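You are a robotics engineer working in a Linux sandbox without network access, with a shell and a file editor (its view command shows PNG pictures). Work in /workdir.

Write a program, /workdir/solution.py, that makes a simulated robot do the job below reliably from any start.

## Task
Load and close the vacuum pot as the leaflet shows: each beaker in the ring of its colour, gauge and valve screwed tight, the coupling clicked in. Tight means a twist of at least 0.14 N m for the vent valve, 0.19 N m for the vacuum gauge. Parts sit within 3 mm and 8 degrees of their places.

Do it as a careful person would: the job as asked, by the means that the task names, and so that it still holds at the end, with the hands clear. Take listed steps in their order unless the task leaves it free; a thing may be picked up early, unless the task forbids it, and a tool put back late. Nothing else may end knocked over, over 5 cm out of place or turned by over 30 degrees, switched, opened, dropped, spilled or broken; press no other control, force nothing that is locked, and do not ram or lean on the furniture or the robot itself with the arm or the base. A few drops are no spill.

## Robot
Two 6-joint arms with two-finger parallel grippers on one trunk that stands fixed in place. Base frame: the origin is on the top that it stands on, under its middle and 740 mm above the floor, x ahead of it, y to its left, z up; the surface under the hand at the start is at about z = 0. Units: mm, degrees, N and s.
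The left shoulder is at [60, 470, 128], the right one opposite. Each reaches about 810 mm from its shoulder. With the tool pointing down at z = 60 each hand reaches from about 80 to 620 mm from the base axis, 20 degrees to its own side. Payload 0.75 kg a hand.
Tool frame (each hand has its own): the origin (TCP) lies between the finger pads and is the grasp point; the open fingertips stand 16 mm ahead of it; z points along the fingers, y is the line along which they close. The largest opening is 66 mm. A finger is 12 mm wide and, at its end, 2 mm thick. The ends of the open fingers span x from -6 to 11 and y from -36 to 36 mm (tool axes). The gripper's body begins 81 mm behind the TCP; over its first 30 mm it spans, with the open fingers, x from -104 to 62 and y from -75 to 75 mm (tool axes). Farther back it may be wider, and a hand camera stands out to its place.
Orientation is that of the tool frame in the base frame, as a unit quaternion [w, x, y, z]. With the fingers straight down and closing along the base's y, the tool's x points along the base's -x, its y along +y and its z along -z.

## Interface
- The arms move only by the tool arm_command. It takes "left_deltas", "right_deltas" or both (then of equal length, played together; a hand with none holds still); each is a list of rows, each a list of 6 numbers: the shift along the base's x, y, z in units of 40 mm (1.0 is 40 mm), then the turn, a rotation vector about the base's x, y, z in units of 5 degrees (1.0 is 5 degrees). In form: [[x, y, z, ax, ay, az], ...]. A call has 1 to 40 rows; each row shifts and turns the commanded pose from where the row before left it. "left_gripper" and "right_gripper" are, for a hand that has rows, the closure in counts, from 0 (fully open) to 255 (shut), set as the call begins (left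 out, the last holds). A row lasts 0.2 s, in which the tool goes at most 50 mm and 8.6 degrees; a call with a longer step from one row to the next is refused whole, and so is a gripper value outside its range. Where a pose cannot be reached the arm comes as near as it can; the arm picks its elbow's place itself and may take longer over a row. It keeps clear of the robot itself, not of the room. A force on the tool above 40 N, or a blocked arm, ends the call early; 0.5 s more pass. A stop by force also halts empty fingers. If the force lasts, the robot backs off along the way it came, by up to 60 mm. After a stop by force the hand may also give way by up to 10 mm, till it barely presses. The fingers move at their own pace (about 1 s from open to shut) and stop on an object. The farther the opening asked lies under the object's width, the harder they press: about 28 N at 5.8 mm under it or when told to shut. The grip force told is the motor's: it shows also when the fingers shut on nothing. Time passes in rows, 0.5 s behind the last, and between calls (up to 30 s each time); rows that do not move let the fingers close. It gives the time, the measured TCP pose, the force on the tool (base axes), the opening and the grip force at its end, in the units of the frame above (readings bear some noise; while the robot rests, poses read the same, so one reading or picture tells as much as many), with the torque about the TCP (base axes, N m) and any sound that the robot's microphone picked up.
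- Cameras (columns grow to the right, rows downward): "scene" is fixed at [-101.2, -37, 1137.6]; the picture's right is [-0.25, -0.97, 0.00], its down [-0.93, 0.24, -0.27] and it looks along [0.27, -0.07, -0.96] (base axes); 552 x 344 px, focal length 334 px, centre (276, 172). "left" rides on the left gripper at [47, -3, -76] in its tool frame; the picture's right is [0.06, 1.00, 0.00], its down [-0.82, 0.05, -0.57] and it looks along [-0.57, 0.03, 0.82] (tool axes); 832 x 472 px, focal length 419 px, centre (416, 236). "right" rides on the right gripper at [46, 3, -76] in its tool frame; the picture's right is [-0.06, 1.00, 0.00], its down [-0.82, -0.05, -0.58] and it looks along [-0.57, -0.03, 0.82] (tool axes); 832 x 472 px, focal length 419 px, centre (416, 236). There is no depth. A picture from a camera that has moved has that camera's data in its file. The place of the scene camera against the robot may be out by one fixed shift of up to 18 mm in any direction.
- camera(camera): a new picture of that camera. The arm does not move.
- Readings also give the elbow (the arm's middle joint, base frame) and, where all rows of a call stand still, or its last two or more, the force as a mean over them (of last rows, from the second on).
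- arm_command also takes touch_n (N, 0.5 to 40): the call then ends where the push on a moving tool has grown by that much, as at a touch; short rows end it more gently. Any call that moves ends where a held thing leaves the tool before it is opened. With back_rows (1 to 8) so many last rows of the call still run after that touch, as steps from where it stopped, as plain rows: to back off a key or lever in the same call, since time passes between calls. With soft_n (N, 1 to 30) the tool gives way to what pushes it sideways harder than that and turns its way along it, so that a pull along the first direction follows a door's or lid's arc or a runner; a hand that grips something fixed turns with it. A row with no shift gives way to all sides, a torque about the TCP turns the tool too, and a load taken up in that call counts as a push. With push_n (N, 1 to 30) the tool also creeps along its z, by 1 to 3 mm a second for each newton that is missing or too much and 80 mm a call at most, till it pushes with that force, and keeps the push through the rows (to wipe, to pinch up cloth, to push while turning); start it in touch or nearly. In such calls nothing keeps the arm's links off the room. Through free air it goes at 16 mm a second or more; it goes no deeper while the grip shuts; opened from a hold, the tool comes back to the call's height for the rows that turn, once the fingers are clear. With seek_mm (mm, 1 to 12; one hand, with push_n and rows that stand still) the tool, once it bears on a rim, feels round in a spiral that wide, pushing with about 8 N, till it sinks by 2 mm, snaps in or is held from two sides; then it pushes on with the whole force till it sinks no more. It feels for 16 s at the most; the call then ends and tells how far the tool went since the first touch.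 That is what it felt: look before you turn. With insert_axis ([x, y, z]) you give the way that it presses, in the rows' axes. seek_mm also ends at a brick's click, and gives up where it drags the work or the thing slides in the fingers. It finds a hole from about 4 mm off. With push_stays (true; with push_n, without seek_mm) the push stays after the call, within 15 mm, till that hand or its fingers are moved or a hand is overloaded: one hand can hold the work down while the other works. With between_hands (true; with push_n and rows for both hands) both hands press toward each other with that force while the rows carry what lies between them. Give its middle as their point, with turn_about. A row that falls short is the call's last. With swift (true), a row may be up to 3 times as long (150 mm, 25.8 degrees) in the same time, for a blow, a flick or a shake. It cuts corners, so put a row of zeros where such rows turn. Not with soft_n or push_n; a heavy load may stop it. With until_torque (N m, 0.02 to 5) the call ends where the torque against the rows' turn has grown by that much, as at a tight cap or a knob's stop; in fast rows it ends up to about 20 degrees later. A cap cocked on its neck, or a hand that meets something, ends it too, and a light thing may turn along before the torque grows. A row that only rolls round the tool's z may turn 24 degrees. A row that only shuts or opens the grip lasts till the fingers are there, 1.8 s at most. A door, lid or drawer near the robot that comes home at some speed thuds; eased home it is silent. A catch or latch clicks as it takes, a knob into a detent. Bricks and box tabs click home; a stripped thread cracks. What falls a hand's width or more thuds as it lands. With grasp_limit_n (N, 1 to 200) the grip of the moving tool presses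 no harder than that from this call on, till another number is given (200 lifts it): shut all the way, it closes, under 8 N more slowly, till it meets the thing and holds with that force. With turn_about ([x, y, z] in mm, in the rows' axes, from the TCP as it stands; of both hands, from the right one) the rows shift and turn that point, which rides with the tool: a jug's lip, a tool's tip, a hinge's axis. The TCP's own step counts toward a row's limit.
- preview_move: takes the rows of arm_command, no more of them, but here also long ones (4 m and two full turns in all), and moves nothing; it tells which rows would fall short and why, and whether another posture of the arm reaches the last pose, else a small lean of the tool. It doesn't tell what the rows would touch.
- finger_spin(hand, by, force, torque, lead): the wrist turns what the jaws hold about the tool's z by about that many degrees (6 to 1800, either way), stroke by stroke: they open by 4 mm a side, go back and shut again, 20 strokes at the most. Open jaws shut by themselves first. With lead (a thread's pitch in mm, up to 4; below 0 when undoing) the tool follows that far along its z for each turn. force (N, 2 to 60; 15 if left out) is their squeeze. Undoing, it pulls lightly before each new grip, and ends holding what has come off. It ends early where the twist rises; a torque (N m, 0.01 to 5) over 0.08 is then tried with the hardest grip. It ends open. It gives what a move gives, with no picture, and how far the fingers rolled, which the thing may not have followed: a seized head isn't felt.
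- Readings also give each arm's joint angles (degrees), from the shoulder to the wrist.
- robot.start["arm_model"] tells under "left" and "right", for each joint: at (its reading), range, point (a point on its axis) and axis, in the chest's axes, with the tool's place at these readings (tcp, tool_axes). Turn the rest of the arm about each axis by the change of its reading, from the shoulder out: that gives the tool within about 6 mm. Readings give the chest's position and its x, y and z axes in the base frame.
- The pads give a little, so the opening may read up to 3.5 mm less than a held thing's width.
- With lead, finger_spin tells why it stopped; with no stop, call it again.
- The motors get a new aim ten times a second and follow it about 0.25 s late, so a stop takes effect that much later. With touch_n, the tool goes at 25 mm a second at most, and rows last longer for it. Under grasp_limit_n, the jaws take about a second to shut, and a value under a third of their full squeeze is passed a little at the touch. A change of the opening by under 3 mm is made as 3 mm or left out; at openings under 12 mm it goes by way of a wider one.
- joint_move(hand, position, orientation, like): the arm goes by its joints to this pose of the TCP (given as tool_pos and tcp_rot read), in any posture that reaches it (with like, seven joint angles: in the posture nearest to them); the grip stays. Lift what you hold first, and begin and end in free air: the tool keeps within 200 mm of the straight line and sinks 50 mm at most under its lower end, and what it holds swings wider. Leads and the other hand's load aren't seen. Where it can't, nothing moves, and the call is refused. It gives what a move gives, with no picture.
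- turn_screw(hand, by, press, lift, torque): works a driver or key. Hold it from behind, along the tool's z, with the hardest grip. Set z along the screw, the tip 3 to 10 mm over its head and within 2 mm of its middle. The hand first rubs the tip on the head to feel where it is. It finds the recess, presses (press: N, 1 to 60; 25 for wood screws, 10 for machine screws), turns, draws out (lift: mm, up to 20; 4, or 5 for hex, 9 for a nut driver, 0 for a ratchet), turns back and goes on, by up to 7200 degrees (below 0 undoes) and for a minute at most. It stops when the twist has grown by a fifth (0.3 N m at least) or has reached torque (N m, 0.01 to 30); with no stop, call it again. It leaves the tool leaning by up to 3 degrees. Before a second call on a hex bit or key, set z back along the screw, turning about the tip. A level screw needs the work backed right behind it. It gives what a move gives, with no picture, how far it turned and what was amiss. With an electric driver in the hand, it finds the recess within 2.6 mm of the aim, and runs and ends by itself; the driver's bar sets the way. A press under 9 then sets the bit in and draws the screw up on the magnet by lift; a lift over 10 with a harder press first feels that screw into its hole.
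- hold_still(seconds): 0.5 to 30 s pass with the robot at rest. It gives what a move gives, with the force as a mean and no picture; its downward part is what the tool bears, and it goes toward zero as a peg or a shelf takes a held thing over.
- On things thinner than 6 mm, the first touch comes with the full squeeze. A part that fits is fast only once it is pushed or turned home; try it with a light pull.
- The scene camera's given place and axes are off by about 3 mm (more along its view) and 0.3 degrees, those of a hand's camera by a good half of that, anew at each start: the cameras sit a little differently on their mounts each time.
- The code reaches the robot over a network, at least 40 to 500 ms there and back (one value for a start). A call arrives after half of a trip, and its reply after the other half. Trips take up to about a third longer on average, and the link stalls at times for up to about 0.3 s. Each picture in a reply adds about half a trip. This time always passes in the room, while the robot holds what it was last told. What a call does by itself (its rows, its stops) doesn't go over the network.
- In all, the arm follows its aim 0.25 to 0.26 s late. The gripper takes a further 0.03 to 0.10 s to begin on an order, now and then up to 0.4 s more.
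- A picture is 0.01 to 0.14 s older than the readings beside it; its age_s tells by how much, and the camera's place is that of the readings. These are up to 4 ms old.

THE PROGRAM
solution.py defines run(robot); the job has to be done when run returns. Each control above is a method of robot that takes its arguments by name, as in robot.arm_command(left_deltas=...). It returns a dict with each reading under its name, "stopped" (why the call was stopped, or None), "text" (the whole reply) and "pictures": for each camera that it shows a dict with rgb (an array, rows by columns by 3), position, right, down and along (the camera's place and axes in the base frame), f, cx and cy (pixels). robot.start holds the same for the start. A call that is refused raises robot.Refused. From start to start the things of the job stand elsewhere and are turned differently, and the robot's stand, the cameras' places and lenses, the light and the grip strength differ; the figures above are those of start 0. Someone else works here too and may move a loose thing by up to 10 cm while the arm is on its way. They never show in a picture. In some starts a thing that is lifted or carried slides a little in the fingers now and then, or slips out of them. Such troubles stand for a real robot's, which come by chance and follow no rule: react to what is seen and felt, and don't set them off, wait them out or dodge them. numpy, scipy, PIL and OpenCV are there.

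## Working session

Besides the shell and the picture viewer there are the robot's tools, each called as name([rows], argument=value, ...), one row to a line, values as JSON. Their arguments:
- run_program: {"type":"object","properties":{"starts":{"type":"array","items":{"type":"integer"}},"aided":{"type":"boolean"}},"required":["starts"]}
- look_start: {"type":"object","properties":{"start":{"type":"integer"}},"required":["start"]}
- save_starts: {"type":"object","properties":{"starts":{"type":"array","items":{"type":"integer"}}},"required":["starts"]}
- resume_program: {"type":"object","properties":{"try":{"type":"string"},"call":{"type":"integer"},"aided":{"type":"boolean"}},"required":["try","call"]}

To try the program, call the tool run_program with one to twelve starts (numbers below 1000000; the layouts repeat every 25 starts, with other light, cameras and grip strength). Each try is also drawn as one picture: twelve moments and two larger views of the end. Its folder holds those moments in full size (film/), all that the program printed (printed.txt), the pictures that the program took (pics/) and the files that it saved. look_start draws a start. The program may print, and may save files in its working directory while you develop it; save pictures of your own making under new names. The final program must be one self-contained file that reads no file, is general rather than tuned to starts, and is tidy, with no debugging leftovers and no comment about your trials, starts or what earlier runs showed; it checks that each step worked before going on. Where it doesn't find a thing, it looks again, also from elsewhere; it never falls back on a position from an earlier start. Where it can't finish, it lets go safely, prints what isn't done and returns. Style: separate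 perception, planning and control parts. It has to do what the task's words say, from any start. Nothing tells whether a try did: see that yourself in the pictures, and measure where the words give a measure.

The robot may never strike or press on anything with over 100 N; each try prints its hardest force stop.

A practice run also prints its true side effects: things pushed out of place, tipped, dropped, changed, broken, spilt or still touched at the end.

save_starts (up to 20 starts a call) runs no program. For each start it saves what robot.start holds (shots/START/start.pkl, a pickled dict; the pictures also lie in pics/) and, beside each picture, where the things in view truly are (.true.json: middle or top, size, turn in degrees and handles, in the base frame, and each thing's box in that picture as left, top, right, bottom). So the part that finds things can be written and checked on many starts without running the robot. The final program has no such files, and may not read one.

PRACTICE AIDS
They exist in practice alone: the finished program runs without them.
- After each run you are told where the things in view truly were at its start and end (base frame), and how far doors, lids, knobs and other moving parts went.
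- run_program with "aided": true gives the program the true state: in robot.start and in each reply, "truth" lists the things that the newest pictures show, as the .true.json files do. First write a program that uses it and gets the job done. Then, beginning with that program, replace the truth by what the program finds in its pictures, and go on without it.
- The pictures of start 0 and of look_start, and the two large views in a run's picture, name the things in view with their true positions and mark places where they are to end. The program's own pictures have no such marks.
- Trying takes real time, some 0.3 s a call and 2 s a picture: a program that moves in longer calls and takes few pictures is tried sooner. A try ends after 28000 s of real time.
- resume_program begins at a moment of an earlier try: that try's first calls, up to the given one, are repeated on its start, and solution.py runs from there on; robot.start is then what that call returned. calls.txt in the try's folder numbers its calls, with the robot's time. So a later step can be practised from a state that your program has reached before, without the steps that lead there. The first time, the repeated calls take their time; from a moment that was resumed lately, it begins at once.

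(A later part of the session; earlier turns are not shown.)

```bash
cd /workdir; cat src/50_job.py
```

```text
# --------------------------------------------------------------------------------------
# The job
# --------------------------------------------------------------------------------------

class Job:
    """The leaflet's steps, each one checked by eye and done again if need be."""

    ATTEMPTS = 10
    ENTRY_TRIES = 8
    STANDING_DRIFTS = (variances(0.3, 0, 0, 0.2), variances(3, 0, 0, 0.8))
    HELD_DRIFTS = (in_grip(0.15, 0.05, 0.2, 0.2), in_grip(1.5, 0.3, 2, 1), in_grip(5, 0.5, 6, 4))

    def __init__(self, robot):
        self.arms = {side: Arm(robot, side) for side in SIDES}
        self.pot = Thing("pot", POT, 0.0)
        self.carrier = Thing("carrier", CARRIER, BOARD_TOP)
        self.lid = Thing("lid", LID, BOARD_TOP)
        self.ring = Thing("sealing ring", RING, BOARD_TOP)
        self.beakers = [Thing(f"{colour} beaker", RED_BEAKER if colour == "red" else PLAIN_BEAKER, BOARD_TOP)
                        for colour, _ in SEATS]
        self.parts = [Carrier(self.carrier, self.pot, [0, 0, 8.3]),
                      *(Beaker(beaker, self.carrier, [*seat, 4.0]) for beaker, (_, seat) in zip(self.beakers, SEATS)),
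                      Ring(self.ring, self.pot, [0, 0, 69.0]),
                      Lid(self.lid, self.pot, [0, 0, 68.0]),
                      Gauge(Thing("vacuum gauge", GAUGE, BOARD_TOP + 7), self.lid, 0.0),
                      Valve(Thing("vent valve", VALVE, BOARD_TOP + 7), self.lid, PORT_SPACING),
                      Coupling(Thing("hose coupling", COUPLING, BOARD_TOP + 3), self.lid, -PORT_SPACING)]
        self.scene = Scene([arm.calibration for arm in self.arms.values()],
                           [self.pot] + [part.thing for part in self.parts])

    # Looking

    def tour(self, arm, poses):
        """Pictures from each of the poses."""
        pictures = []
        for tool in poses:
            arm.travel(tool, TRAVEL_HEIGHT - 40, 45)
            pictures.append(arm.snap())
        return pictures

    def rest(self, arm):
        if not arm.is_at(rest_pose(arm.side), (20, 20, 10, 10)):
            arm.travel(rest_pose(arm.side), TRAVEL_HEIGHT, 45)

    def other(self, arm):
        return self.arms["left" if arm.side == "right" else "right"]

    def nearer_arm(self, thing):
        return self.arms["left" if thing.position[1] > 0 else "right"]

    def survey(self):
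        """Calibrate each arm on a large thing and find all things; looks round again while something is missing."""
        pictures = {side: [] for side in SIDES}
        anchors = {"left": self.carrier, "right": self.ring}
        calibrated = set()
        for turned in (0, 15, -15):
            for side, arm in self.arms.items():
                pictures[side] = self.tour(arm, survey_poses(arm, turned))
                self.rest(arm)
                if side not in calibrated:
                    anchors[side].place = pose(half_middle(side) + [0, 0, BOARD_TOP])
                    if self.scene.calibrate(anchors[side], pictures[side]):
                        calibrated.add(side)
                        self.scene.put(anchors[side], anchors[side].place, STANDING)
                        self.scene.discover(anchors[side], pictures[side][-4:], 5)
            if len(calibrated) == len(SIDES):
                self.discover_all(pictures)
                if self.take_stock(pictures["left"] + pictures["right"]):
                    return
        raise Setback("not found: " + ", ".join(thing.name for thing in self.scene.things if not thing.known))

    def discover_all(self, pictures):
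        """Search each half of the table, first for the things with most to show."""
        for thing in sorted(self.scene.things, key=lambda thing: thing.shape is PLAIN_BEAKER):
            for side in SIDES if thing is self.lid else SIDES[::-1]:
                if not thing.known:
                    middle = half_middle(side) * [1, thing is not self.pot, 0] + [0, 0, thing.foot_z]
                    self.scene.put(thing, pose(middle), STANDING)
                    thing.known = self.scene.discover(thing, pictures[side], SEARCH_REACH)

    def take_stock(self, pictures):
        """Refine all places together and settle what looks alike; returns whether everything is known."""
        self.scene.reconcile(pictures, 3)
        for thing in self.scene.things:
            if thing.known and thing.shape.keyed:
                self.scene.orient(thing, pictures)
        self.scene.reconcile(pictures, 1)
        return all(thing.known for thing in self.scene.things) and self.tell_white_from_grey(pictures)

    def tell_white_from_grey(self, pictures):
        white, grey = (beaker for beaker in self.beakers if beaker.shape is PLAIN_BEAKER)
        tones = np.array([[self.scene.tone(beaker, RESIN, picture, BRIGHTNESS) for beaker in (white, grey)]
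                          for picture in pictures])
        gaps = np.diff(tones[np.isfinite(tones).all(axis=1)])
        if len(gaps) and np.median(gaps) > 0:
            places = white.place, grey.place
            self.scene.put(white, places[1], STANDING)
            self.scene.put(grey, places[0], STANDING)
        return len(gaps) > 0

    def find_again(self, thing):
        """Look round for a thing that has left its place, then farther afield. The closed pot is known by its lid."""
        landmark = self.lid if thing is self.pot and self.lid.base else thing
        before, near = upright(thing.pose, thing.position[2]), self.nearer_arm(thing)
        if any(other.holder is near for other in self.scene.things):
            near = self.other(near)
        for arm, turned in ((near, 0), (near, 15), (self.other(near), 15)):
            if any(other.holder is arm for other in self.scene.things):
                break
            self.rest(self.other(arm))
            arm.grip(FULL_OPENING)
            pictures = self.tour(arm, survey_poses(arm, turned))
            afield = turned and thing is not self.pot
            around = at_height(pose(half_middle(arm.side)), before[2, 3]) if afield else before
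            if (self.scene.recognise(thing, landmark, pictures, around, SEARCH_REACH + 50 if turned else 130)
                    and self.scene.track([landmark], pictures, self.STANDING_DRIFTS)):
                return
        thing.place, thing.known = before, False
        raise Setback(f"the {thing.name} is nowhere to be seen")

    def look(self, arms, *things):
        """Bring the places of the things up to date and return those that showed.

        It is a setback if a thing does not show, unless it is seated on something that does.
        """
        pictures, shown = [arm.snap() for arm in arms], []
        for thing in things:
            members = thing.stack if thing in self.seated else [thing]
            found = self.scene.track(members, pictures, self.HELD_DRIFTS if thing.holder else self.STANDING_DRIFTS)
            if not found:
                members[-1].known = thing.holder is not None
                raise Setback(f"the {thing.name} is not where it was")
            shown += found
        return shown

    @property
    def seated(self):
        return [self.pot] + [part.thing for part in self.parts if part.engaged and not part.thing.holder]

    # Picking up and letting go

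    def grasp_for(self, part):
        """The best grasp that the arm can take, as a pose against the part's position."""
        neighbours = [thing for thing in self.scene.things
                      if thing.known and thing is not part.thing and thing.shape.radius < 30]
        for tool in part.grasps(neighbours):
            if part.arm.is_free(tool):
                return shifted(tool, -part.thing.position)
        raise Setback(f"the {part.thing.name} is out of reach")

    def pick(self, part):
        """Come down on a part, looking all the way, grip it and lift it."""
        arm, thing = part.arm, part.thing

        def over(height):
            return arm.raised(shifted(grasp, thing.position), height)

        arm.take_aim()
        arm.grip(FULL_OPENING)
        if not part.grasps([]):
            raise Setback(f"there is no room to grip the {thing.name}")
        grasp = shifted(part.grasps([])[0], 15 * direction(azimuth(arm.side, thing.position)) - thing.position)
        arm.travel(over(100), TRAVEL_HEIGHT)
        self.look([arm], thing)
        arm.grip(part.opening)
        grasp = self.grasp_for(part)
        arm.move(over(45))
        self.look([arm], thing)
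        arm.settle(over(45), (1.5, 4, 1, 2))
        arm.move(shifted(grasp, thing.position), 15)
        self.look([arm], thing)
        arm.settle(shifted(grasp, thing.position), (0.7, 1.0, 0.8, 2), tries=6)
        self.take(part, part.grip_force)
        arm.load, arm.clicked = part.weight, False
        if np.hypot(*(thing.position - self.pot.position)[:2]) > POT.radius:
            arm.picked_at = arm.tool
        part.search = SeatSearch(part.play)
        self.scene.loosen(thing, part.sagging)
        arm.move(arm.raised(arm.tool, 30), 8)

    def take(self, part, force, width=None):
        """Close the fingers on a part."""
        arm, width = part.arm, width or part.width
        for _ in range(3):
            arm.grip(0, force)
            if arm.opening < width + 1.5:
                break
        if abs(arm.opening - width) > 3.5:
            opening = arm.opening
            arm.grip(part.opening)
            raise Setback(f"the fingers stopped at {opening} mm, which is not the {part.thing.name}")
        self.scene.put(part.thing, part.gripped(), part.unsteady, arm)

    def let_go(self, part, spread):
        """Open the fingers; the part may settle by `spread`, and what it rests on may have been jostled."""
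        arm, to_base = part.arm, inverse(part.base.pose)
        arm.load, part.released_at = 0.0, to_base @ arm.tool
        self.scene.put(part.thing, to_base @ part.thing.pose, spread, base=part.base)
        self.scene.loosen(part.base, variances(0.5, 0, 0, 0.4))
        arm.grip(part.release_opening or part.opening)

    def stand_up(self, fitting):
        """Turn a toppled fitting towards upright, put it down and see how it stands."""
        thing = fitting.thing
        arm = fitting.arm = thing.holder or self.nearer_arm(thing)
        part = Fallen(fitting, [other for other in self.scene.things if other.known and other is not thing])
        self.rest(self.other(arm))
        if thing.holder is None:
            self.pick(part)
        goal = part.setting()[1]
        arm.travel(tool_pose([*goal[:2, 3], 100], heading_of(goal)), 100, 25)
        self.look([arm], thing)
        turned, goal = part.setting()
        arm.move(arm.raised(goal, 40), 25)
        arm.move(arm.above(goal, 5), 12)
        arm.settle(arm.above(goal, 5), part.slack, thing.place[:3, 3])
        arm.sink(arm.tool[2, 3] - goal[2, 3] + 0.3)
        self.let_go(part, STANDING)
        if turned == thing.shape.tilt:
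            thing.shape, thing.place = thing.postures[0], thing.place @ thing.shape.tipping
        thing.known = False
        arm.move(arm.raised(arm.tool, 70), 15)
        self.find_again(thing)

    # Bringing a part to its seat

    def carrying_height(self, part):
        """The TCP's height at which the held part clears what stands in and on the pot."""
        top = max(thing.position[2] + thing.shape.height for thing in self.seated)
        droop = part.thing.shape.radius * np.sin(np.radians(tilt_of(part.thing.pose)))
        return top + 22 + droop + (part.arm.tool[2, 3] - part.thing.position[2])

    def choose_heading(self, part):
        for part.heading in part.headings():
            if part.arm.reaches(part.holding_pose(part.depth + 5)):
                return
        raise Setback(f"the place for the {part.thing.name} is out of reach")

    def line_up(self, part, arms, lift, drop=0.0):
        """Hold the part, as the cameras see it, so that sinking by `drop` brings it to `lift` over its seat."""
        arm, thing = part.arm, part.thing
        if not arm.is_near(part.holding_pose(lift, drop)):
            height = self.carrying_height(part)
            arm.travel(arm.lifted(part.holding_pose(lift, drop), height), height, 25)
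            self.look(arms, thing, part.base)
        if not arm.is_at(part.holding_pose(lift, drop), (3, 3, 2, 8), thing.place[:3, 3]):
            arm.move(part.holding_pose(lift, drop), 12)
        for _ in range(6):
            self.look(arms, thing, part.base)
            if part.hangs_askew():
                raise Setback(f"the {thing.name} hangs askew in the fingers")
            if arm.is_at(part.holding_pose(lift, drop), np.multiply(part.slack, 1.4), thing.place[:3, 3]):
                return
            arm.settle(part.holding_pose(lift, drop), part.slack, thing.place[:3, 3], tries=16)

    def enter(self, part, arms):
        """Bring a part's foot past the mouth of its seat, feeling round the place that the cameras show."""
        arm = part.arm
        self.choose_heading(part)
        if part.clearance:
            self.line_up(part, arms, part.clearance)
        for _ in range(self.ENTRY_TRIES):
            self.line_up(part, arms, part.depth, 7.0)
            arm.sink(-4.0 - part.insertion())
            arm.settle(part.holding_pose(part.depth, -part.insertion()), part.last_slack, part.thing.place[:3, 3])
            arm.sink(part.free_depth - part.insertion())
            landing = part.landing()
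            if self.goes_in(part, arms):
                return
            part.search.missed(landing)
            arm.back_off(7.0 + part.insertion())
        raise Setback(f"the {part.thing.name} does not enter its place")

    def goes_in(self, part, arms):
        """Whether a part that has been let down on its mouth has entered; a fitting that rubs gets a light push."""
        if part.insertion() < 1.0:
            return False
        for _ in range(3):
            if isinstance(part, Fitting) and part.insertion() < part.free_depth - 1.0:
                part.arm.press(5.0)
        self.look(arms, part.thing)
        return part.has_entered()

    def set_down(self, part, arms):
        """Lower a part that has entered the rest of the way, and let it go on its seat."""
        arm, thing = part.arm, part.thing
        if part.depth - part.insertion() > 10:
            arm.move(part.holding_pose(0, 8), 6, free=False)
            self.look(arms, thing)
        if part.depth - part.insertion() > 3:
            arm.settle(part.holding_pose(0, 4), part.slack, thing.place[:3, 3], 4)
        arm.sink(part.depth - part.insertion() + 0.5)
        if not part.is_seated(4.0):
            raise Setback(f"the {thing.name} is caught above its seat")
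        part.engaged = True
        self.let_go(part, variances(1.0, 1.5, 0.8, 1.0))

    def inspect(self, part, arms):
        """Draw back and see whether the part sits where it should; a loose one that does not is to be picked again."""
        arm, thing = part.arm, part.thing
        released = part.base.pose @ part.released_at
        view = arm.lifted(released, part.target()[2, 3] + part.grip_height + 35)
        if arm.is_near(released):
            arm.move(view, 12)
        else:
            arm.travel(view, TRAVEL_HEIGHT)
        arm.grip(FULL_OPENING)
        thing.known = thing in self.look(arms, thing) or part.fastened
        if not (thing.known and part.is_seated(4.0 if part.fastened else 2.5)):
            part.engaged = part.fastened
            raise Setback(f"the {thing.name} does not sit right")
        self.scene.put(thing, upright(thing.place, part.seat[2, 3]), variances(0.5, 0.15, 0.05, 0.4), base=part.base)
        part.placed = True

    # Fastening

    def regrip(self, part):
        """Bring the open fingers round a fitting that stands in its port."""
        arm = part.arm
        if not arm.is_at(part.regrip_pose(), (3, 4, 2, 8)):
            arm.grip(part.release_opening)
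            arm.travel(part.regrip_pose(), TRAVEL_HEIGHT, 12)
        self.look([arm], part.thing)
        arm.settle(part.regrip_pose(), (0.6, 2.0, 0.8, 8))

    def screw_in(self, part):
        """Turn stroke by stroke until the fitting is tight; one that has slid in the fingers is first gripped anew."""
        for _ in range(12):
            if part.thing.holder is None:
                self.regrip(part)
            if not part.has_slid():
                self.stroke(part)
            part.engaged = True
            self.let_go(part, variances(0.7, 1.0, 0.5, 0.1))
            if part.fastened:
                return
            part.arm.roll(-part.STROKE / 2 - part.arm.rolled)
        raise Setback(f"the {part.thing.name} does not come tight")

    def stroke(self, part):
        """Run a fitting in with a light grip, which spares the lid, or near its seat tighten it with a firm one."""
        arm = part.arm
        angle = part.STROKE / 2 - arm.rolled
        last = part.turned + angle > part.TURN - 60
        self.take(part, FIRM if last else part.running_force)
        arm.press(4.0)
        if last:
            self.tighten(part)
            return
        arm.roll(angle, part.PITCH * angle / 360)
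        if not part.turned:
            self.check_thread(part, angle)
        part.turned += angle

    def check_thread(self, part, angle):
        """The first stroke must have drawn the fitting in; if not, it is undone before the fingers let go."""
        self.scene.loosen(part.thing, part.unsteady)
        self.look([part.arm], part.thing)
        if part.insertion() < part.free_depth - 1.0:
            part.engaged = False
            part.arm.roll(-angle - 10)
            self.take(part, FIRM)
            raise Setback(f"the thread of the {part.thing.name} does not take")

    def tighten(self, part):
        """Turn on in small steps until the twist has grown well over what counts as tight."""
        arm = part.arm
        free = max(part.TURN - part.turned - 60, 0)
        if free:
            arm.roll(free, part.PITCH * free / 360)
        part.turned += free
        while not part.fastened and arm.rolled < part.STROKE / 2 + 5:
            step = 2.0 if part.tightness() > 0.4 else 4.0
            arm.roll(step, part.PITCH * step / 360)
            part.turned += step
            part.twists.append(arm.twist)
            part.fastened = part.tightness() >= 1.45

    def click_in(self, part):
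        """Push the coupling in until it stands firm, take a better hold and push on until it clicks."""
        arm = part.arm

        def push(forces, depth=np.inf):
            for force in forces:
                if not arm.clicked and part.insertion() < depth:
                    arm.press(force)

        for _ in range(3):
            if not part.engaged:
                push((8, 10, 12, 14, 17, 20), part.depth - 3.5)
                self.look([arm], part.thing)
                part.engaged = arm.clicked or part.insertion() > 7.0
        if not part.engaged:
            raise Setback(f"the {part.thing.name} sticks in the mouth of its port")
        if part.thing.holder:
            self.let_go(part, variances(0.7, 1.0, 1.5, 0.1))
        if not arm.clicked:
            self.regrip(part)
            self.take(part, FIRM, part.BARB_WIDTH)
            push((10, 14, 18, 22, 24, 26, 28, 30, 32, 34, 36))
            self.let_go(part, variances(0.7, 1.5, 1.0, 0.1))
        if not arm.clicked:
            raise Setback(f"the {part.thing.name} does not click")
        part.fastened = True
        self.scene.put(part.thing, part.seat, variances(0.7, 0.4, 1.0, 0.1), base=part.base)

    # The steps

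    def attempt(self, part):
        """Go on with a part from where it stands; the other hand's camera looks on if the part is a large one."""
        for thing in (self.pot, part.thing):
            if not thing.known:
                self.find_again(thing)
        for _ in range(5):
            if part.thing.toppled:
                self.stand_up(part)
        if part.thing.toppled:
            raise Setback(f"the {part.thing.name} does not stay upright")
        part.arm = part.arm or self.nearer_arm(part.thing)
        arms, other = [part.arm], self.other(part.arm)
        if part.watched:
            arms.append(other)
            other.grip(FULL_OPENING)
            other.travel(watch_pose(other.side, part.target()[:3, 3]), TRAVEL_HEIGHT)
        else:
            self.rest(other)
        if not part.engaged:
            if part.thing.holder is None:
                self.pick(part)
            self.enter(part, arms)
        if isinstance(part, Threaded) and not part.fastened:
            self.screw_in(part)
        elif isinstance(part, Coupling) and not part.fastened:
            self.click_in(part)
        elif not part.engaged:
            self.set_down(part, arms)
        self.inspect(part, arms)

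    def recover(self, part):
        """After a setback: notice what has left the fingers and get the hand clear."""
        arm = part.arm
        if part.thing.holder:
            arm.relax()
        if part.thing.holder and part.engaged:
            self.let_go(part, variances(0.7, 2.5, 1.0, 0.1))
        if part.thing.holder and arm.opening < 4:
            self.let_go(part, STANDING)
            part.thing.known = False
        if part.thing.holder:
            self.scene.loosen(part.thing, self.HELD_DRIFTS[1])
            part.search = SeatSearch(part.play)
        if arm and arm.tool[2, 3] < TRAVEL_HEIGHT - 30:
            arm.back_off(12)

    def start_afresh(self, part):
        """Put a part back, so that it and the pot are looked for again with free hands."""
        self.put_back(part)
        part.thing.known = self.pot.known = False
        part.arm.move(part.arm.raised(part.arm.tool, 70), 15)

    def fit(self, part):
        for number in range(self.ATTEMPTS):
            try:
                return self.attempt(part)
            except Setback as setback:
                print(f"Setback: {setback}.")
            with contextlib.suppress(Setback):
                self.recover(part)
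                if part.thing.holder and not isinstance(part, Fitting) and (part.hangs_askew() or number % 3 == 2):
                    self.start_afresh(part)
        raise Setback(f"the {part.thing.name} could not be fitted")

    def put_back(self, part):
        """Set a part that is still in the hand down where it came from, unless it stands in its port."""
        arm = part.arm
        with contextlib.suppress(Setback):
            if not part.engaged:
                above = arm.above(arm.picked_at, 8)
                arm.travel(above, self.carrying_height(part), 20)
                arm.settle(above, part.slack)
                arm.sink(10)
        self.let_go(part, STANDING)

    def withdraw(self):
        """Leave both hands empty and clear of the work."""
        for part in self.parts:
            with contextlib.suppress(Setback):
                if part.thing.holder:
                    self.put_back(part)
        for arm in sorted(self.arms.values(), key=lambda arm: abs(arm.tool[1, 3]), reverse=True):
            with contextlib.suppress(Setback):
                self.rest(arm)

    def verify(self):
        """A last look at the closed pot: whatever no longer sits in its place does not count as done."""
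        arm = self.arms["right"]
        self.rest(self.other(arm))
        pictures = self.tour(arm, poses_showing(arm, self.lid.position, 2))
        for part in self.parts:
            if self.lid in part.thing.stack:
                self.scene.track(part.thing.stack, pictures, self.STANDING_DRIFTS)
        for part in self.parts:
            part.placed = part.is_seated(4.0)
        if not all(part.placed for part in self.parts):
            raise Setback("something has come out of place")

    def run(self):
        self.survey()
        for part in self.parts:
            self.fit(part)
        self.verify()


def run(robot):
    job = Job(robot)
    try:
        job.run()
        print("The vacuum pot is loaded and closed.")
    except (Setback, ArithmeticError, ValueError, cv2.error) as failure:
        print(f"Giving up: {failure}. Not done:", ", ".join(part.thing.name for part in job.parts if not part.placed))
    finally:
        job.withdraw()
```

```bash
cd /workdir; cat src/10_geometry.py src/20_perception.py
```

```text
"""Load and close the vacuum pot.

The program has four parts:

* geometry:   rigid motions and the kinematics of the two arms,
* perception: models of the things, fitted to the hand cameras' pictures together
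              with the errors of the arms, so that the robot calibrates itself as it looks,
* control:    moving a soft, sticking arm to where it is meant to be,
* planning:   the leaflet's steps, each one checked and if need be done again.

Units are mm, degrees, N and s. Poses are 4 x 4 matrices in the base frame.
"""
import contextlib
import itertools

import cv2
import numpy as np
from scipy.spatial.transform import Rotation


class Setback(Exception):
    """A step did not go as planned."""


# --------------------------------------------------------------------------------------
# Geometry
# --------------------------------------------------------------------------------------

SIDES = ("left", "right")
MIRROR = {"left": -1.0, "right": 1.0}
UPPER_ARM = np.array([59.5, 0.0, 300.0])
FOREARM = 300.0
WRIST_TO_TCP = 199.8
TOOL_DOWN = np.diag([-1.0, 1.0, -1.0])


def turn(vector):
    """Rotation matrix of a rotation vector in degrees."""
    return cv2.Rodrigues(np.radians(np.asarray(vector, float)))[0]


def turn_vector(rotation):
    """Rotation vector, in degrees, of a rotation matrix."""
    return np.degrees(Rotation.from_matrix(rotation).as_rotvec())


def about_y(angle):
    return turn([0, angle, 0])


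def about_z(angle):
    return turn([0, 0, angle])


def pose(position, rotation=None):
    result = np.eye(4)
    result[:3, 3] = position
    if rotation is not None:
        result[:3, :3] = rotation
    return result


def inverse(motion):
    return pose(-motion[:3, :3].T @ motion[:3, 3], motion[:3, :3].T)


def apply(motion, points):
    return np.asarray(points, float) @ motion[:3, :3].T + motion[:3, 3]


def shifted(motion, shift):
    return pose(motion[:3, 3] + shift, motion[:3, :3])


def at_height(motion, z):
    return shifted(motion, [0, 0, z - motion[2, 3]])


def wrap(angle):
    return (angle + 180.0) % 360.0 - 180.0


def bearing(vector):
    return float(np.degrees(np.arctan2(vector[1], vector[0])))


def direction(angle):
    return about_z(angle)[:, 0]


def yaw_of(motion):
    return bearing(motion[:3, 0])


def tilt_of(motion):
    return float(np.degrees(np.arccos(np.clip(abs(motion[2, 2]), 0, 1))))


def tool_pose(position, heading, pitch=0.0):
    """Fingers down, the camera looking towards `heading`; `pitch` lifts the fingers that way."""
    return pose(position, about_z(heading) @ about_y(-pitch) @ TOOL_DOWN)


def heading_of(tool):
    return bearing(np.cross(tool[:3, 1], [0, 0, 1]))


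def shoulder(side):
    return np.array([60.0, -470.0 * MIRROR[side], 128.0])


def azimuth(side, position):
    """Bearing of a place from the arm's shoulder."""
    return bearing(np.asarray(position)[:2] - shoulder(side)[:2])


def forward(side, joints):
    """Nominal TCP pose, and a point on each joint's axis with the axis itself."""
    sign = MIRROR[side]
    point, frame = shoulder(side), np.eye(3)
    links = (np.zeros(3), UPPER_ARM, [0, 0, FOREARM], np.zeros(3), np.zeros(3), [0, 0, WRIST_TO_TCP])
    points, axes = [], []
    for angle, rolls, link in zip(joints, (1, 0, 0, 1, 0, 1), links):
        axis = np.array([0.0, 0.0, sign] if rolls else [0.0, 1.0, 0.0])
        points.append(point)
        axes.append(frame @ axis)
        frame = frame @ turn(axis * angle)
        point = point + frame @ link
    return pose(point, frame), np.array(points), np.array(axes)


def jacobian(side, joints, point):
    """Shift of `point` (mm) and turn of the tool (degrees) for one degree of each joint."""
    _, points, axes = forward(side, joints)
    return np.vstack([np.radians(np.cross(axes, point - points)).T, axes.T])


def solve_joints(side, tool):
    """Joint angles (elbow up) of a nominal TCP pose."""
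    sign = MIRROR[side]
    wrist = tool[:3, 3] - WRIST_TO_TCP * tool[:3, 2] - shoulder(side)
    reach, upper = np.hypot(wrist[0], wrist[1]), np.linalg.norm(UPPER_ARM)
    crank = np.degrees(np.arctan2(UPPER_ARM[0], UPPER_ARM[2]))
    cosine = (wrist @ wrist - upper ** 2 - FOREARM ** 2) / (2 * upper * FOREARM)
    bend = np.arccos(np.clip(cosine, -1, 1))
    lean = np.arctan2(reach, wrist[2]) - np.arctan2(FOREARM * np.sin(bend), upper + FOREARM * np.cos(bend))
    waist, lift, elbow = bearing(wrist), np.degrees(lean) - crank, np.degrees(bend) + crank
    rest = (about_z(waist) @ about_y(lift + elbow)).T @ tool[:3, :3]
    return np.array([sign * waist, lift, elbow, sign * bearing(rest[:2, 2]),
                     np.degrees(np.arccos(np.clip(rest[2, 2], -1, 1))),
                     sign * bearing([-rest[2, 0], rest[2, 1]])])


def within_range(joints):
    """Whether the joints keep a margin from their stops and from the stretched arm."""
    return bool(np.all(joints > [-170, -100, 22, -120, 8, -173]) and np.all(joints < [170, 67, 172, 120, 123, 173]))


def pose_error(actual, wanted, point=(0, 0, 0)):
    """Shift of a point of the tool, and turn, that lead from `actual` to `wanted`."""
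    return np.r_[apply(wanted, point) - apply(actual, point), turn_vector(wanted[:3, :3] @ actual[:3, :3].T)]


class Calibration:
    """How an arm and its camera differ from their readings.

    The 17 errors are: joint offsets (6), shift (3) and tilt (2) of the arm's foot,
    shift (3) and turn (3) of the camera on its mount.
    """

    SPREAD = np.r_[0.8, 0.8, 0.8, 3.0, 3.0, 3.0, 5.0, 5.0, 3.0, 0.25, 0.25, [1.2] * 3, [0.15] * 3]

    def __init__(self, side):
        self.side = side
        self.mount, self.mount_readings = np.eye(4), 0
        self.errors = np.zeros(len(self.SPREAD))

    def read_mount(self, joints, camera):
        """Average the camera's nominal place on the tool over readings taken together."""
        self.mount_readings += 1
        step = pose_error(self.mount, inverse(forward(self.side, joints)[0]) @ camera) / self.mount_readings
        self.mount = pose(self.mount[:3, 3] + step[:3], turn(step[3:]) @ self.mount[:3, :3])

    def joints_behind(self, camera):
        """The joint readings that go with a reading of the camera's pose."""
        return solve_joints(self.side, camera @ inverse(self.mount))

    def _foot(self):
        centre = shoulder(self.side) * [1, 1, 0]
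        tilt = turn([self.errors[9], self.errors[10], 0])
        return pose(centre - tilt @ centre + self.errors[6:9], tilt)

    def tool(self, joints):
        return self._foot() @ forward(self.side, joints + self.errors[:6])[0]

    def joints(self, tool):
        return solve_joints(self.side, inverse(self._foot()) @ tool) - self.errors[:6]

    def camera_in_tool(self):
        return pose(self.mount[:3, 3] + self.errors[11:14], turn(self.errors[14:17]) @ self.mount[:3, :3])

    def camera(self, reading):
        return self.tool(self.joints_behind(reading)) @ self.camera_in_tool()


# --------------------------------------------------------------------------------------
# Perception: pictures
# --------------------------------------------------------------------------------------

# Log ratios red/green and blue/green, log brightness against the picture's bright parts; then their spreads.
COLOURS = {
    "red": ((1.05, 0.04, -0.7), (0.7, 0.2, 1.1)),
    "orange": ((0.72, -0.44, -0.5), (0.22, 0.22, 0.8)),
    "blue": ((-0.4, 0.4, -0.7), (0.3, 0.24, 1.0)),
    "teal": ((-0.22, 0.0, -0.5), (0.16, 0.14, 0.7)),
    "brass": ((0.27, -0.95, -0.7), (0.2, 0.45, 1.2)),
    "white": ((0.0, -0.02, 0.3), (0.14, 0.14, 0.35)),
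    "black": ((0.03, -0.03, -1.2), (0.2, 0.2, 0.8)),
}

REDNESS, BRIGHTNESS = 0, 2

# A finger as its own camera sees it: x, y beyond half the opening, and z in the tool frame.
FINGER = np.array([[-26, 6, -57], [-1.5, 0, 16], [8.5, 0, 16], [20, 21, -35.5], [28, 23, -47], [28, 70, -47],
                   [-26, 110, -57]], float)


def camera_pose(shot):
    """The camera's pose as the readings give it."""
    left, _, right = np.linalg.svd(np.array([shot["right"], shot["down"], shot["along"]]).T)
    return pose(shot["position"], left @ right)


def sample(image, pixels):
    """An image's values at a two-dimensional array of places."""
    if not pixels.size:
        return np.zeros(pixels.shape[:2] + image.shape[2:], image.dtype)
    return cv2.remap(image, pixels.astype(np.float32), None, cv2.INTER_LINEAR)


class MapStore:
    """Keeps the arrays that were used last, up to a number of bytes."""

    def __init__(self, room):
        self.room, self.arrays = room, {}

    def fetch(self, key, make):
        self.arrays[key] = self.arrays.pop(key) if key in self.arrays else make()
        while sum(array.nbytes for array in self.arrays.values()) > self.room:
            del self.arrays[next(iter(self.arrays))]
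        return self.arrays[key]


class Picture:
    """A hand camera's picture, with the maps that models are matched against."""

    FULL_SCALE = 30000
    maps, numbers = MapStore(85e6), itertools.count()

    def __init__(self, shot, calibration, opening):
        self.number, self.calibration = next(self.numbers), calibration
        self.reading = camera_pose(shot)
        self.focal = float(shot["f"])
        self.centre = np.array([shot["cx"], shot["cy"]], np.float32) - 0.5
        self.rgb = np.asarray(shot["rgb"], np.uint8)
        self.clear = self._clear_of_fingers(opening)
        strength = np.sqrt(np.einsum("hijk,hijk->ij", self.slopes, self.slopes))
        self.grain = max(0.02, float(np.median(strength[self.clear > 0])))

    @property
    def camera(self):
        return self.calibration.camera(self.reading)

    @property
    def slopes(self):
        """How steeply each colour changes to the right and downwards."""
        def make():
            smooth = cv2.GaussianBlur(np.sqrt(self.rgb.astype(np.float32) + 8), (0, 0), 0.7)
            return np.array([cv2.Sobel(smooth, cv2.CV_32F, *order, scale=1 / 8) for order in ((1, 0), (0, 1))])

        return self.maps.fetch((self.number, "slopes"), make)

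    def _clear_of_fingers(self, opening):
        clear = np.ones(self.rgb.shape[:2], np.uint8)
        for sign in (1, -1):
            outline = apply(inverse(self.calibration.mount), (FINGER + [0, opening / 2, 0]) * [1, sign, 1])
            cv2.fillPoly(clear, [np.round(self.project(outline)).astype(np.int32)], 0)
        clear = cv2.erode(clear, cv2.getStructuringElement(cv2.MORPH_ELLIPSE, (19, 19)))
        return np.pad(clear[3:-3, 3:-3], 3)

    def project(self, points):
        """Pixels of points in the camera's frame."""
        return self.centre + self.focal * points[..., :2] / np.maximum(points[..., 2:], 1e-3)

    def normals(self, points, tangents):
        """Unit normals, in the picture, of edges in the camera's frame."""
        along = tangents[..., :2] * points[..., 2:] - points[..., :2] * tangents[..., 2:]
        along = along / (np.hypot(along[..., :1], along[..., 1:]) + 1e-9)
        return np.concatenate([along[..., 1:], -along[..., :1]], axis=-1)

    def shows(self, points):
        return sample(self.clear, self.project(points)[None])[0] > 0

    @property
    def tones(self):
        """Each pixel's colour in the terms of COLOURS."""
        def make():
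            red, green, blue = cv2.split(np.log(cv2.GaussianBlur(self.rgb.astype(np.float32), (0, 0), 0.8) + 6))
            bright = (red + green + blue) / 3
            level = np.float32(np.percentile(bright[::3, ::3][self.clear[::3, ::3] > 0], 75))
            return np.array([red - green, blue - green, bright - level])

        return self.maps.fetch((self.number, "tones"), make)

    def _field(self, kind):
        if kind == "edges":
            right, down = self.slopes
            xx, yy, xy = (np.einsum("ijk,ijk->ij", *pair) for pair in ((right, right), (down, down), (right, down)))
            return np.dstack([xx - yy, 2 * xy]) * (self.clear / (xx + yy + (4 * self.grain) ** 2))[..., None]
        misfits = (np.square((tone - middle) / spread) for tone, middle, spread in zip(self.tones, *COLOURS[kind]))
        return self.clear * np.exp(-0.5 * sum(map(np.square, misfits)))

    def measure(self, kind, blur, points):
        """How much of a colour or, for "edges", of an edge with its doubled angle shows at the points.

        The maps are kept as whole numbers and, the more they are blurred, at ever lower resolution.
        """
        def make():
            sharp = self.maps.fetch((self.number, kind), lambda: (self._field(kind) * self.FULL_SCALE).astype(np.int16))
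            return cv2.resize(cv2.GaussianBlur(sharp, (0, 0), blur), None, fx=zoom, fy=zoom)

        zoom = min(1.0, 1.1 / blur)
        blurred = self.maps.fetch((self.number, kind, blur), make)
        return sample(blurred, (self.project(points) + 0.5) * zoom - 0.5) / np.float32(self.FULL_SCALE)

    def edges_near(self, pixels, normals, window):
        """For each model point, the offset along its normal of the likeliest edge, and a weight."""
        steps = np.arange(-window - 0.5, window + 0.75, 0.5)
        places = pixels[:, None] + steps[:, None] * normals[:, None]
        slope_x, slope_y = (sample(slope, places) for slope in self.slopes)
        normal_x, normal_y = normals[:, 0, None, None], normals[:, 1, None, None]
        across = np.linalg.norm(slope_x * normal_x + slope_y * normal_y, axis=2)
        along = np.linalg.norm(slope_x * normal_y - slope_y * normal_x, axis=2)
        before, middle, after = across[:, :-2], across[:, 1:-1], across[:, 2:]
        peaks = (middle >= before) & (middle > after) & (middle > 1.7 * along[:, 1:-1]) & (middle > 2 * self.grain)
        peaks = peaks * middle / (middle + 4 * self.grain) * sample(self.clear, places[:, 1:-1])
        best = np.arange(len(pixels)), np.argmax(peaks * np.exp(-1.5 * (steps[1:-1] / window) ** 2), axis=1)
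        bend = np.minimum(before[best] - 2 * middle[best] + after[best], -1e-6)
        return steps[1:-1][best[1]] + np.clip(0.25 * (before[best] - after[best]) / bend, -0.5, 0.5), peaks[best]


# --------------------------------------------------------------------------------------
# Perception: what the things look like
# --------------------------------------------------------------------------------------

def circle(radius, z, x=0.0, y=0.0):
    """Points and tangents of a level circle."""
    angles = np.linspace(0, 2 * np.pi, int(np.clip(3 * radius, 24, 150)), endpoint=False)
    outward = np.c_[np.cos(angles), np.sin(angles), 0 * angles]
    return [x, y, z] + radius * outward, np.cross([0, 0, 1], outward)


def line(start, end):
    start, span = np.array(start, float), np.subtract(end, start)
    count = int(np.clip(np.linalg.norm(span) / 2, 6, 40))
    return start + np.linspace(0.1, 0.9, count)[:, None] * span, np.tile(span / np.linalg.norm(span), (count, 1))


def lines(*corners):
    return [line(start, end) for start, end in zip(corners, corners[1:])]


class Shape:
    """A thing's edges, colours and bulk in its own frame, whose origin is the middle of its foot.

    patches: (colour, points); walls: cones (foot radius, foot z, top radius, top z) round the z axis, which
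    show as outlines; solids: tubes (x, y, inner radius, outer radius, foot z, top z), which hide what is behind.
    A thing that is not round has a key: (the turns that leave its edges much alike, a colour channel,
    points where that channel is high, points where it is low).
    """

    def __init__(self, edges, patches=(), walls=(), solids=(), key=None):
        self.edges, self.patches, self.walls, self.solids, self.key = edges, patches, walls, solids, key
        self.keyed = key is not None
        points = np.vstack([points for points, _ in edges])
        self.radius = float(np.hypot(points[:, 0], points[:, 1]).max())
        self.height = float(points[:, 2].max())
        self.size = len(points)
        self.sketch = [np.vstack([part[np.linspace(0, len(part), int(1.8 * len(part) ** 0.5), False, dtype=int)]
                                  for part in parts]) for parts in zip(*edges)]

    def outline(self, eye):
        """Points, tangents and edge numbers of all that may show as an edge from `eye`."""
        edges = list(self.edges)
        for foot_radius, foot_z, top_radius, top_z in self.walls:
            level = foot_radius + (top_radius - foot_radius) * (eye[2] - foot_z) / (top_z - foot_z)
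            spread = np.degrees(np.arccos(np.clip(level / max(np.hypot(eye[0], eye[1]), 1e-6), -1, 1)))
            for sign in (1, -1):
                outward = direction(bearing(eye) + sign * spread)
                edges.append(line(foot_radius * outward + [0, 0, foot_z], top_radius * outward + [0, 0, top_z]))
        numbers = np.concatenate([np.full(len(points), number) for number, (points, _) in enumerate(edges)])
        return np.vstack([points for points, _ in edges]), np.vstack([tangents for _, tangents in edges]), numbers

    def hides(self, points, eye):
        """Which of the points lie behind this shape's bulk."""
        hidden = np.zeros(len(points), bool)
        rays = eye - points
        rise = np.where(np.abs(rays[:, 2]) < 1e-6, 1e-6, rays[:, 2])
        for x, y, inner, outer, foot, top in self.solids:
            enter, leave = np.clip(np.sort([(z - points[:, 2]) / rise for z in (foot + 0.3, top - 0.3)], 0), 0, 1)
            start, run = points[:, :2] - [x, y], rays[:, :2]
            nearest = np.clip(-(start * run).sum(axis=1) / ((run ** 2).sum(axis=1) + 1e-9), enter, leave)
            first, closest, last = np.linalg.norm(start + np.array([enter, nearest, leave])[..., None] * run, axis=2)
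            hidden |= (leave > enter) & (closest < outer - 0.2) & (np.maximum(first, last) > inner + 0.2)
        return hidden


class Toppled(Shape):
    """A fitting that has tipped over by `tilt` towards x. It is made of round sections (radius, foot z, top z).

    Its frame is level and lies in the middle of the widest section.
    """

    def __init__(self, tilt, colour, sections):
        radius, foot, top = max(sections)
        self.tilt = tilt
        self.tipping = pose([0, 0, 0], about_y(tilt)) @ pose([0, 0, -(foot + top) / 2])
        stems = [section for section in sections if section[0] < radius]
        rims = [(radius, foot), (radius, top)] + [(size, low if low < foot else high) for size, low, high in stems]
        self.upright = Shape([circle(size - 0.3, z) for size, z in rims],
                             walls=[(size, low, size, high) for size, low, high in sections],
                             solids=[(0, 0, 0, size - 0.3, low, high) for size, low, high in sections])
        points, tangents, numbers = self.outline(np.array([100.0, 0.0, 300.0]))
        body = circle(0.7 * radius, (top - foot) / 2) if tilt == 180 else circle(5, radius / 2)
        brass = np.vstack([line((0, 0, low), (0, 0, high))[0] for _, low, high in stems])
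        super().__init__([(points[numbers == number], tangents[numbers == number]) for number in np.unique(numbers)],
                         [(colour, body[0]), ("brass", apply(self.tipping, brass))])
        self.keyed = tilt < 180

    def rest(self, turned=0.0):
        """How high its frame stands over the ground, if it is turned by so much towards upright."""
        return -min((points @ about_y(turned))[:, 2].min() for points, _ in self.edges)

    def outline(self, eye):
        points, tangents, numbers = self.upright.outline(apply(inverse(self.tipping), eye))
        return apply(self.tipping, points), tangents @ self.tipping[:3, :3].T, numbers

    def hides(self, points, eye):
        return self.upright.hides(apply(inverse(self.tipping), points), apply(inverse(self.tipping), eye))


BOARD_TOP = 8.0
SEATS = [("red", (30.4, 30.4)), ("white", (-30.4, 30.4)), ("grey", (30.4, -30.4)), ("red", (-30.4, -30.4))]
PORT_SPACING = 60.0
RIB = np.vstack([circle(3.9, z, 73.3)[0] for z in (25, 35, 44)])
PORTS = [circle(7.6, 44, 0, y)[0] for y in (PORT_SPACING, -PORT_SPACING)]

POT = Shape(
    [circle(78.7, 74), circle(80.3, 73.5), circle(92.5, 69), circle(78.0, 8.6),
     *lines((78, -3.9, 45.6), (69.1, -3.9, 45.6), (69.1, 3.9, 45.6), (78, 3.9, 45.6)),
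     *(line((x, y, 10), (x, y, 45)) for x in (69.1, 78) for y in (-3.9, 3.9))],
    solids=[(0, 0, 78.7, 80.3, 0, 74), (0, 0, 80, 92.5, 66, 69), (73.3, 0, 0, 4, 8, 45.6)],
    key=(range(0, 360, 3), BRIGHTNESS, np.vstack([RIB @ about_z(12), RIB @ about_z(-12)]), RIB))
CARRIER = Shape(
    [circle(75.2, 4), circle(7, 58), *(circle(radius, 16, *seat) for _, seat in SEATS for radius in (17.7, 21.5)),
     *lines((75, -5.4, 4), (67.1, -5.4, 4), (67.1, 5.4, 4), (75, 5.4, 4))],
    patches=[("teal", circle(70, 4)[0][::5]),
             *((colour, circle(19.6, 16, *seat)[0][::4]) for colour, seat in SEATS if colour != "grey")],
    walls=[(7.5, 4, 7.5, 57)],
    solids=[(0, 0, 0, 75.2, 0, 4), (0, 0, 0, 7, 4, 58), *((*seat, 17.7, 21.5, 4, 16) for _, seat in SEATS)],
    key=((0, 180), BRIGHTNESS, *(circle(19.6, 16, *seat)[0] for _, seat in SEATS[1:3])))
RESIN = np.vstack([circle(radius, 40.4)[0] for radius in (5, 10, 14)])
PLAIN_BEAKER, RED_BEAKER = (
    Shape([circle(19.6, 52), circle(17.6, 52), circle(17.5, 40.4), circle(16.6, 0.3)], patches,
          walls=[(16.7, 2, 18.1, 40)], solids=[(0, 0, 0, 16.4, 0, 40.4)])
    for patches in ([], [("red", circle(12, 40.4)[0])]))
RING = Shape([circle(radius, z) for radius in (92, 82) for z in (11.7, 1.3)], [("orange", circle(87, 12)[0][::2])],
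             solids=[(0, 0, 82, 92, 0, 12)])
LID = Shape(
    [circle(92.9, 23.9), circle(92.9, 13.6),
     *lines(*((10.9 * x, 73.6 * y, 44) for x, y in ((1, -1), (1, 1), (-1, 1), (-1, -1), (1, -1)))),
     *(circle(radius, 44, 0, y) for y in (PORT_SPACING, -PORT_SPACING) for radius in (9.65, 5.3)),
     circle(9.65, 44), circle(7.3, 44)],
    patches=[("red", PORTS[0][::2]), ("blue", PORTS[1][::2])],
    solids=[(0, y, 0, 11, 24, 44) for y in range(-63, 64, 9)], key=((0, 180), REDNESS, *PORTS))
GAUGE = Shape([circle(20.05, 42.3), circle(23.05, 41), circle(23, 22)],
              [("white", circle(12, 42.3)[0]), ("black", circle(21.7, 41.4)[0][::2])],
              walls=[(23, 22, 23, 41)], solids=[(0, 0, 0, 22.8, 22, 41)])
VALVE = Shape([circle(12.3, 42), circle(12.3, 24.7), circle(3.65, 42)],
              [("red", circle(8.5, 42)[0]), ("brass", circle(1.5, 42.5)[0][::4])],
              walls=[(12.8, 26, 12.8, 40)], solids=[(0, 0, 0, 12.3, 24.5, 42)])
COUPLING = Shape([circle(3.93, 52), circle(4.85, 35.7), circle(8.87, 33.4), circle(8.8, 14.9)],
                 [("blue", circle(7, 33.7)[0]), ("brass", circle(2, 52)[0][::3])],
                 walls=[(4.6, 47, 3.93, 52), (8.85, 14.5, 8.85, 33.5)],
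                 solids=[(0, 0, 0, 3.9, 34, 52), (0, 0, 0, 4.6, 35, 47), (0, 0, 0, 8.7, 14.5, 33.7)])
TOPPLED = {GAUGE: [Toppled(tilt, "black", [(6.3, 0, 10), (9.3, 10, 22), (23.0, 22, 41.5)]) for tilt in (54, 90, 180)],
           VALVE: [Toppled(tilt, "red", [(4.7, 0, 10), (7.9, 10, 20), (12.5, 24.5, 42)]) for tilt in (71, 90, 180)],
           COUPLING: [Toppled(90, "blue", [(3.6, 0, 14.5), (8.85, 14.5, 33.7), (4.3, 33.7, 52)])]}
```

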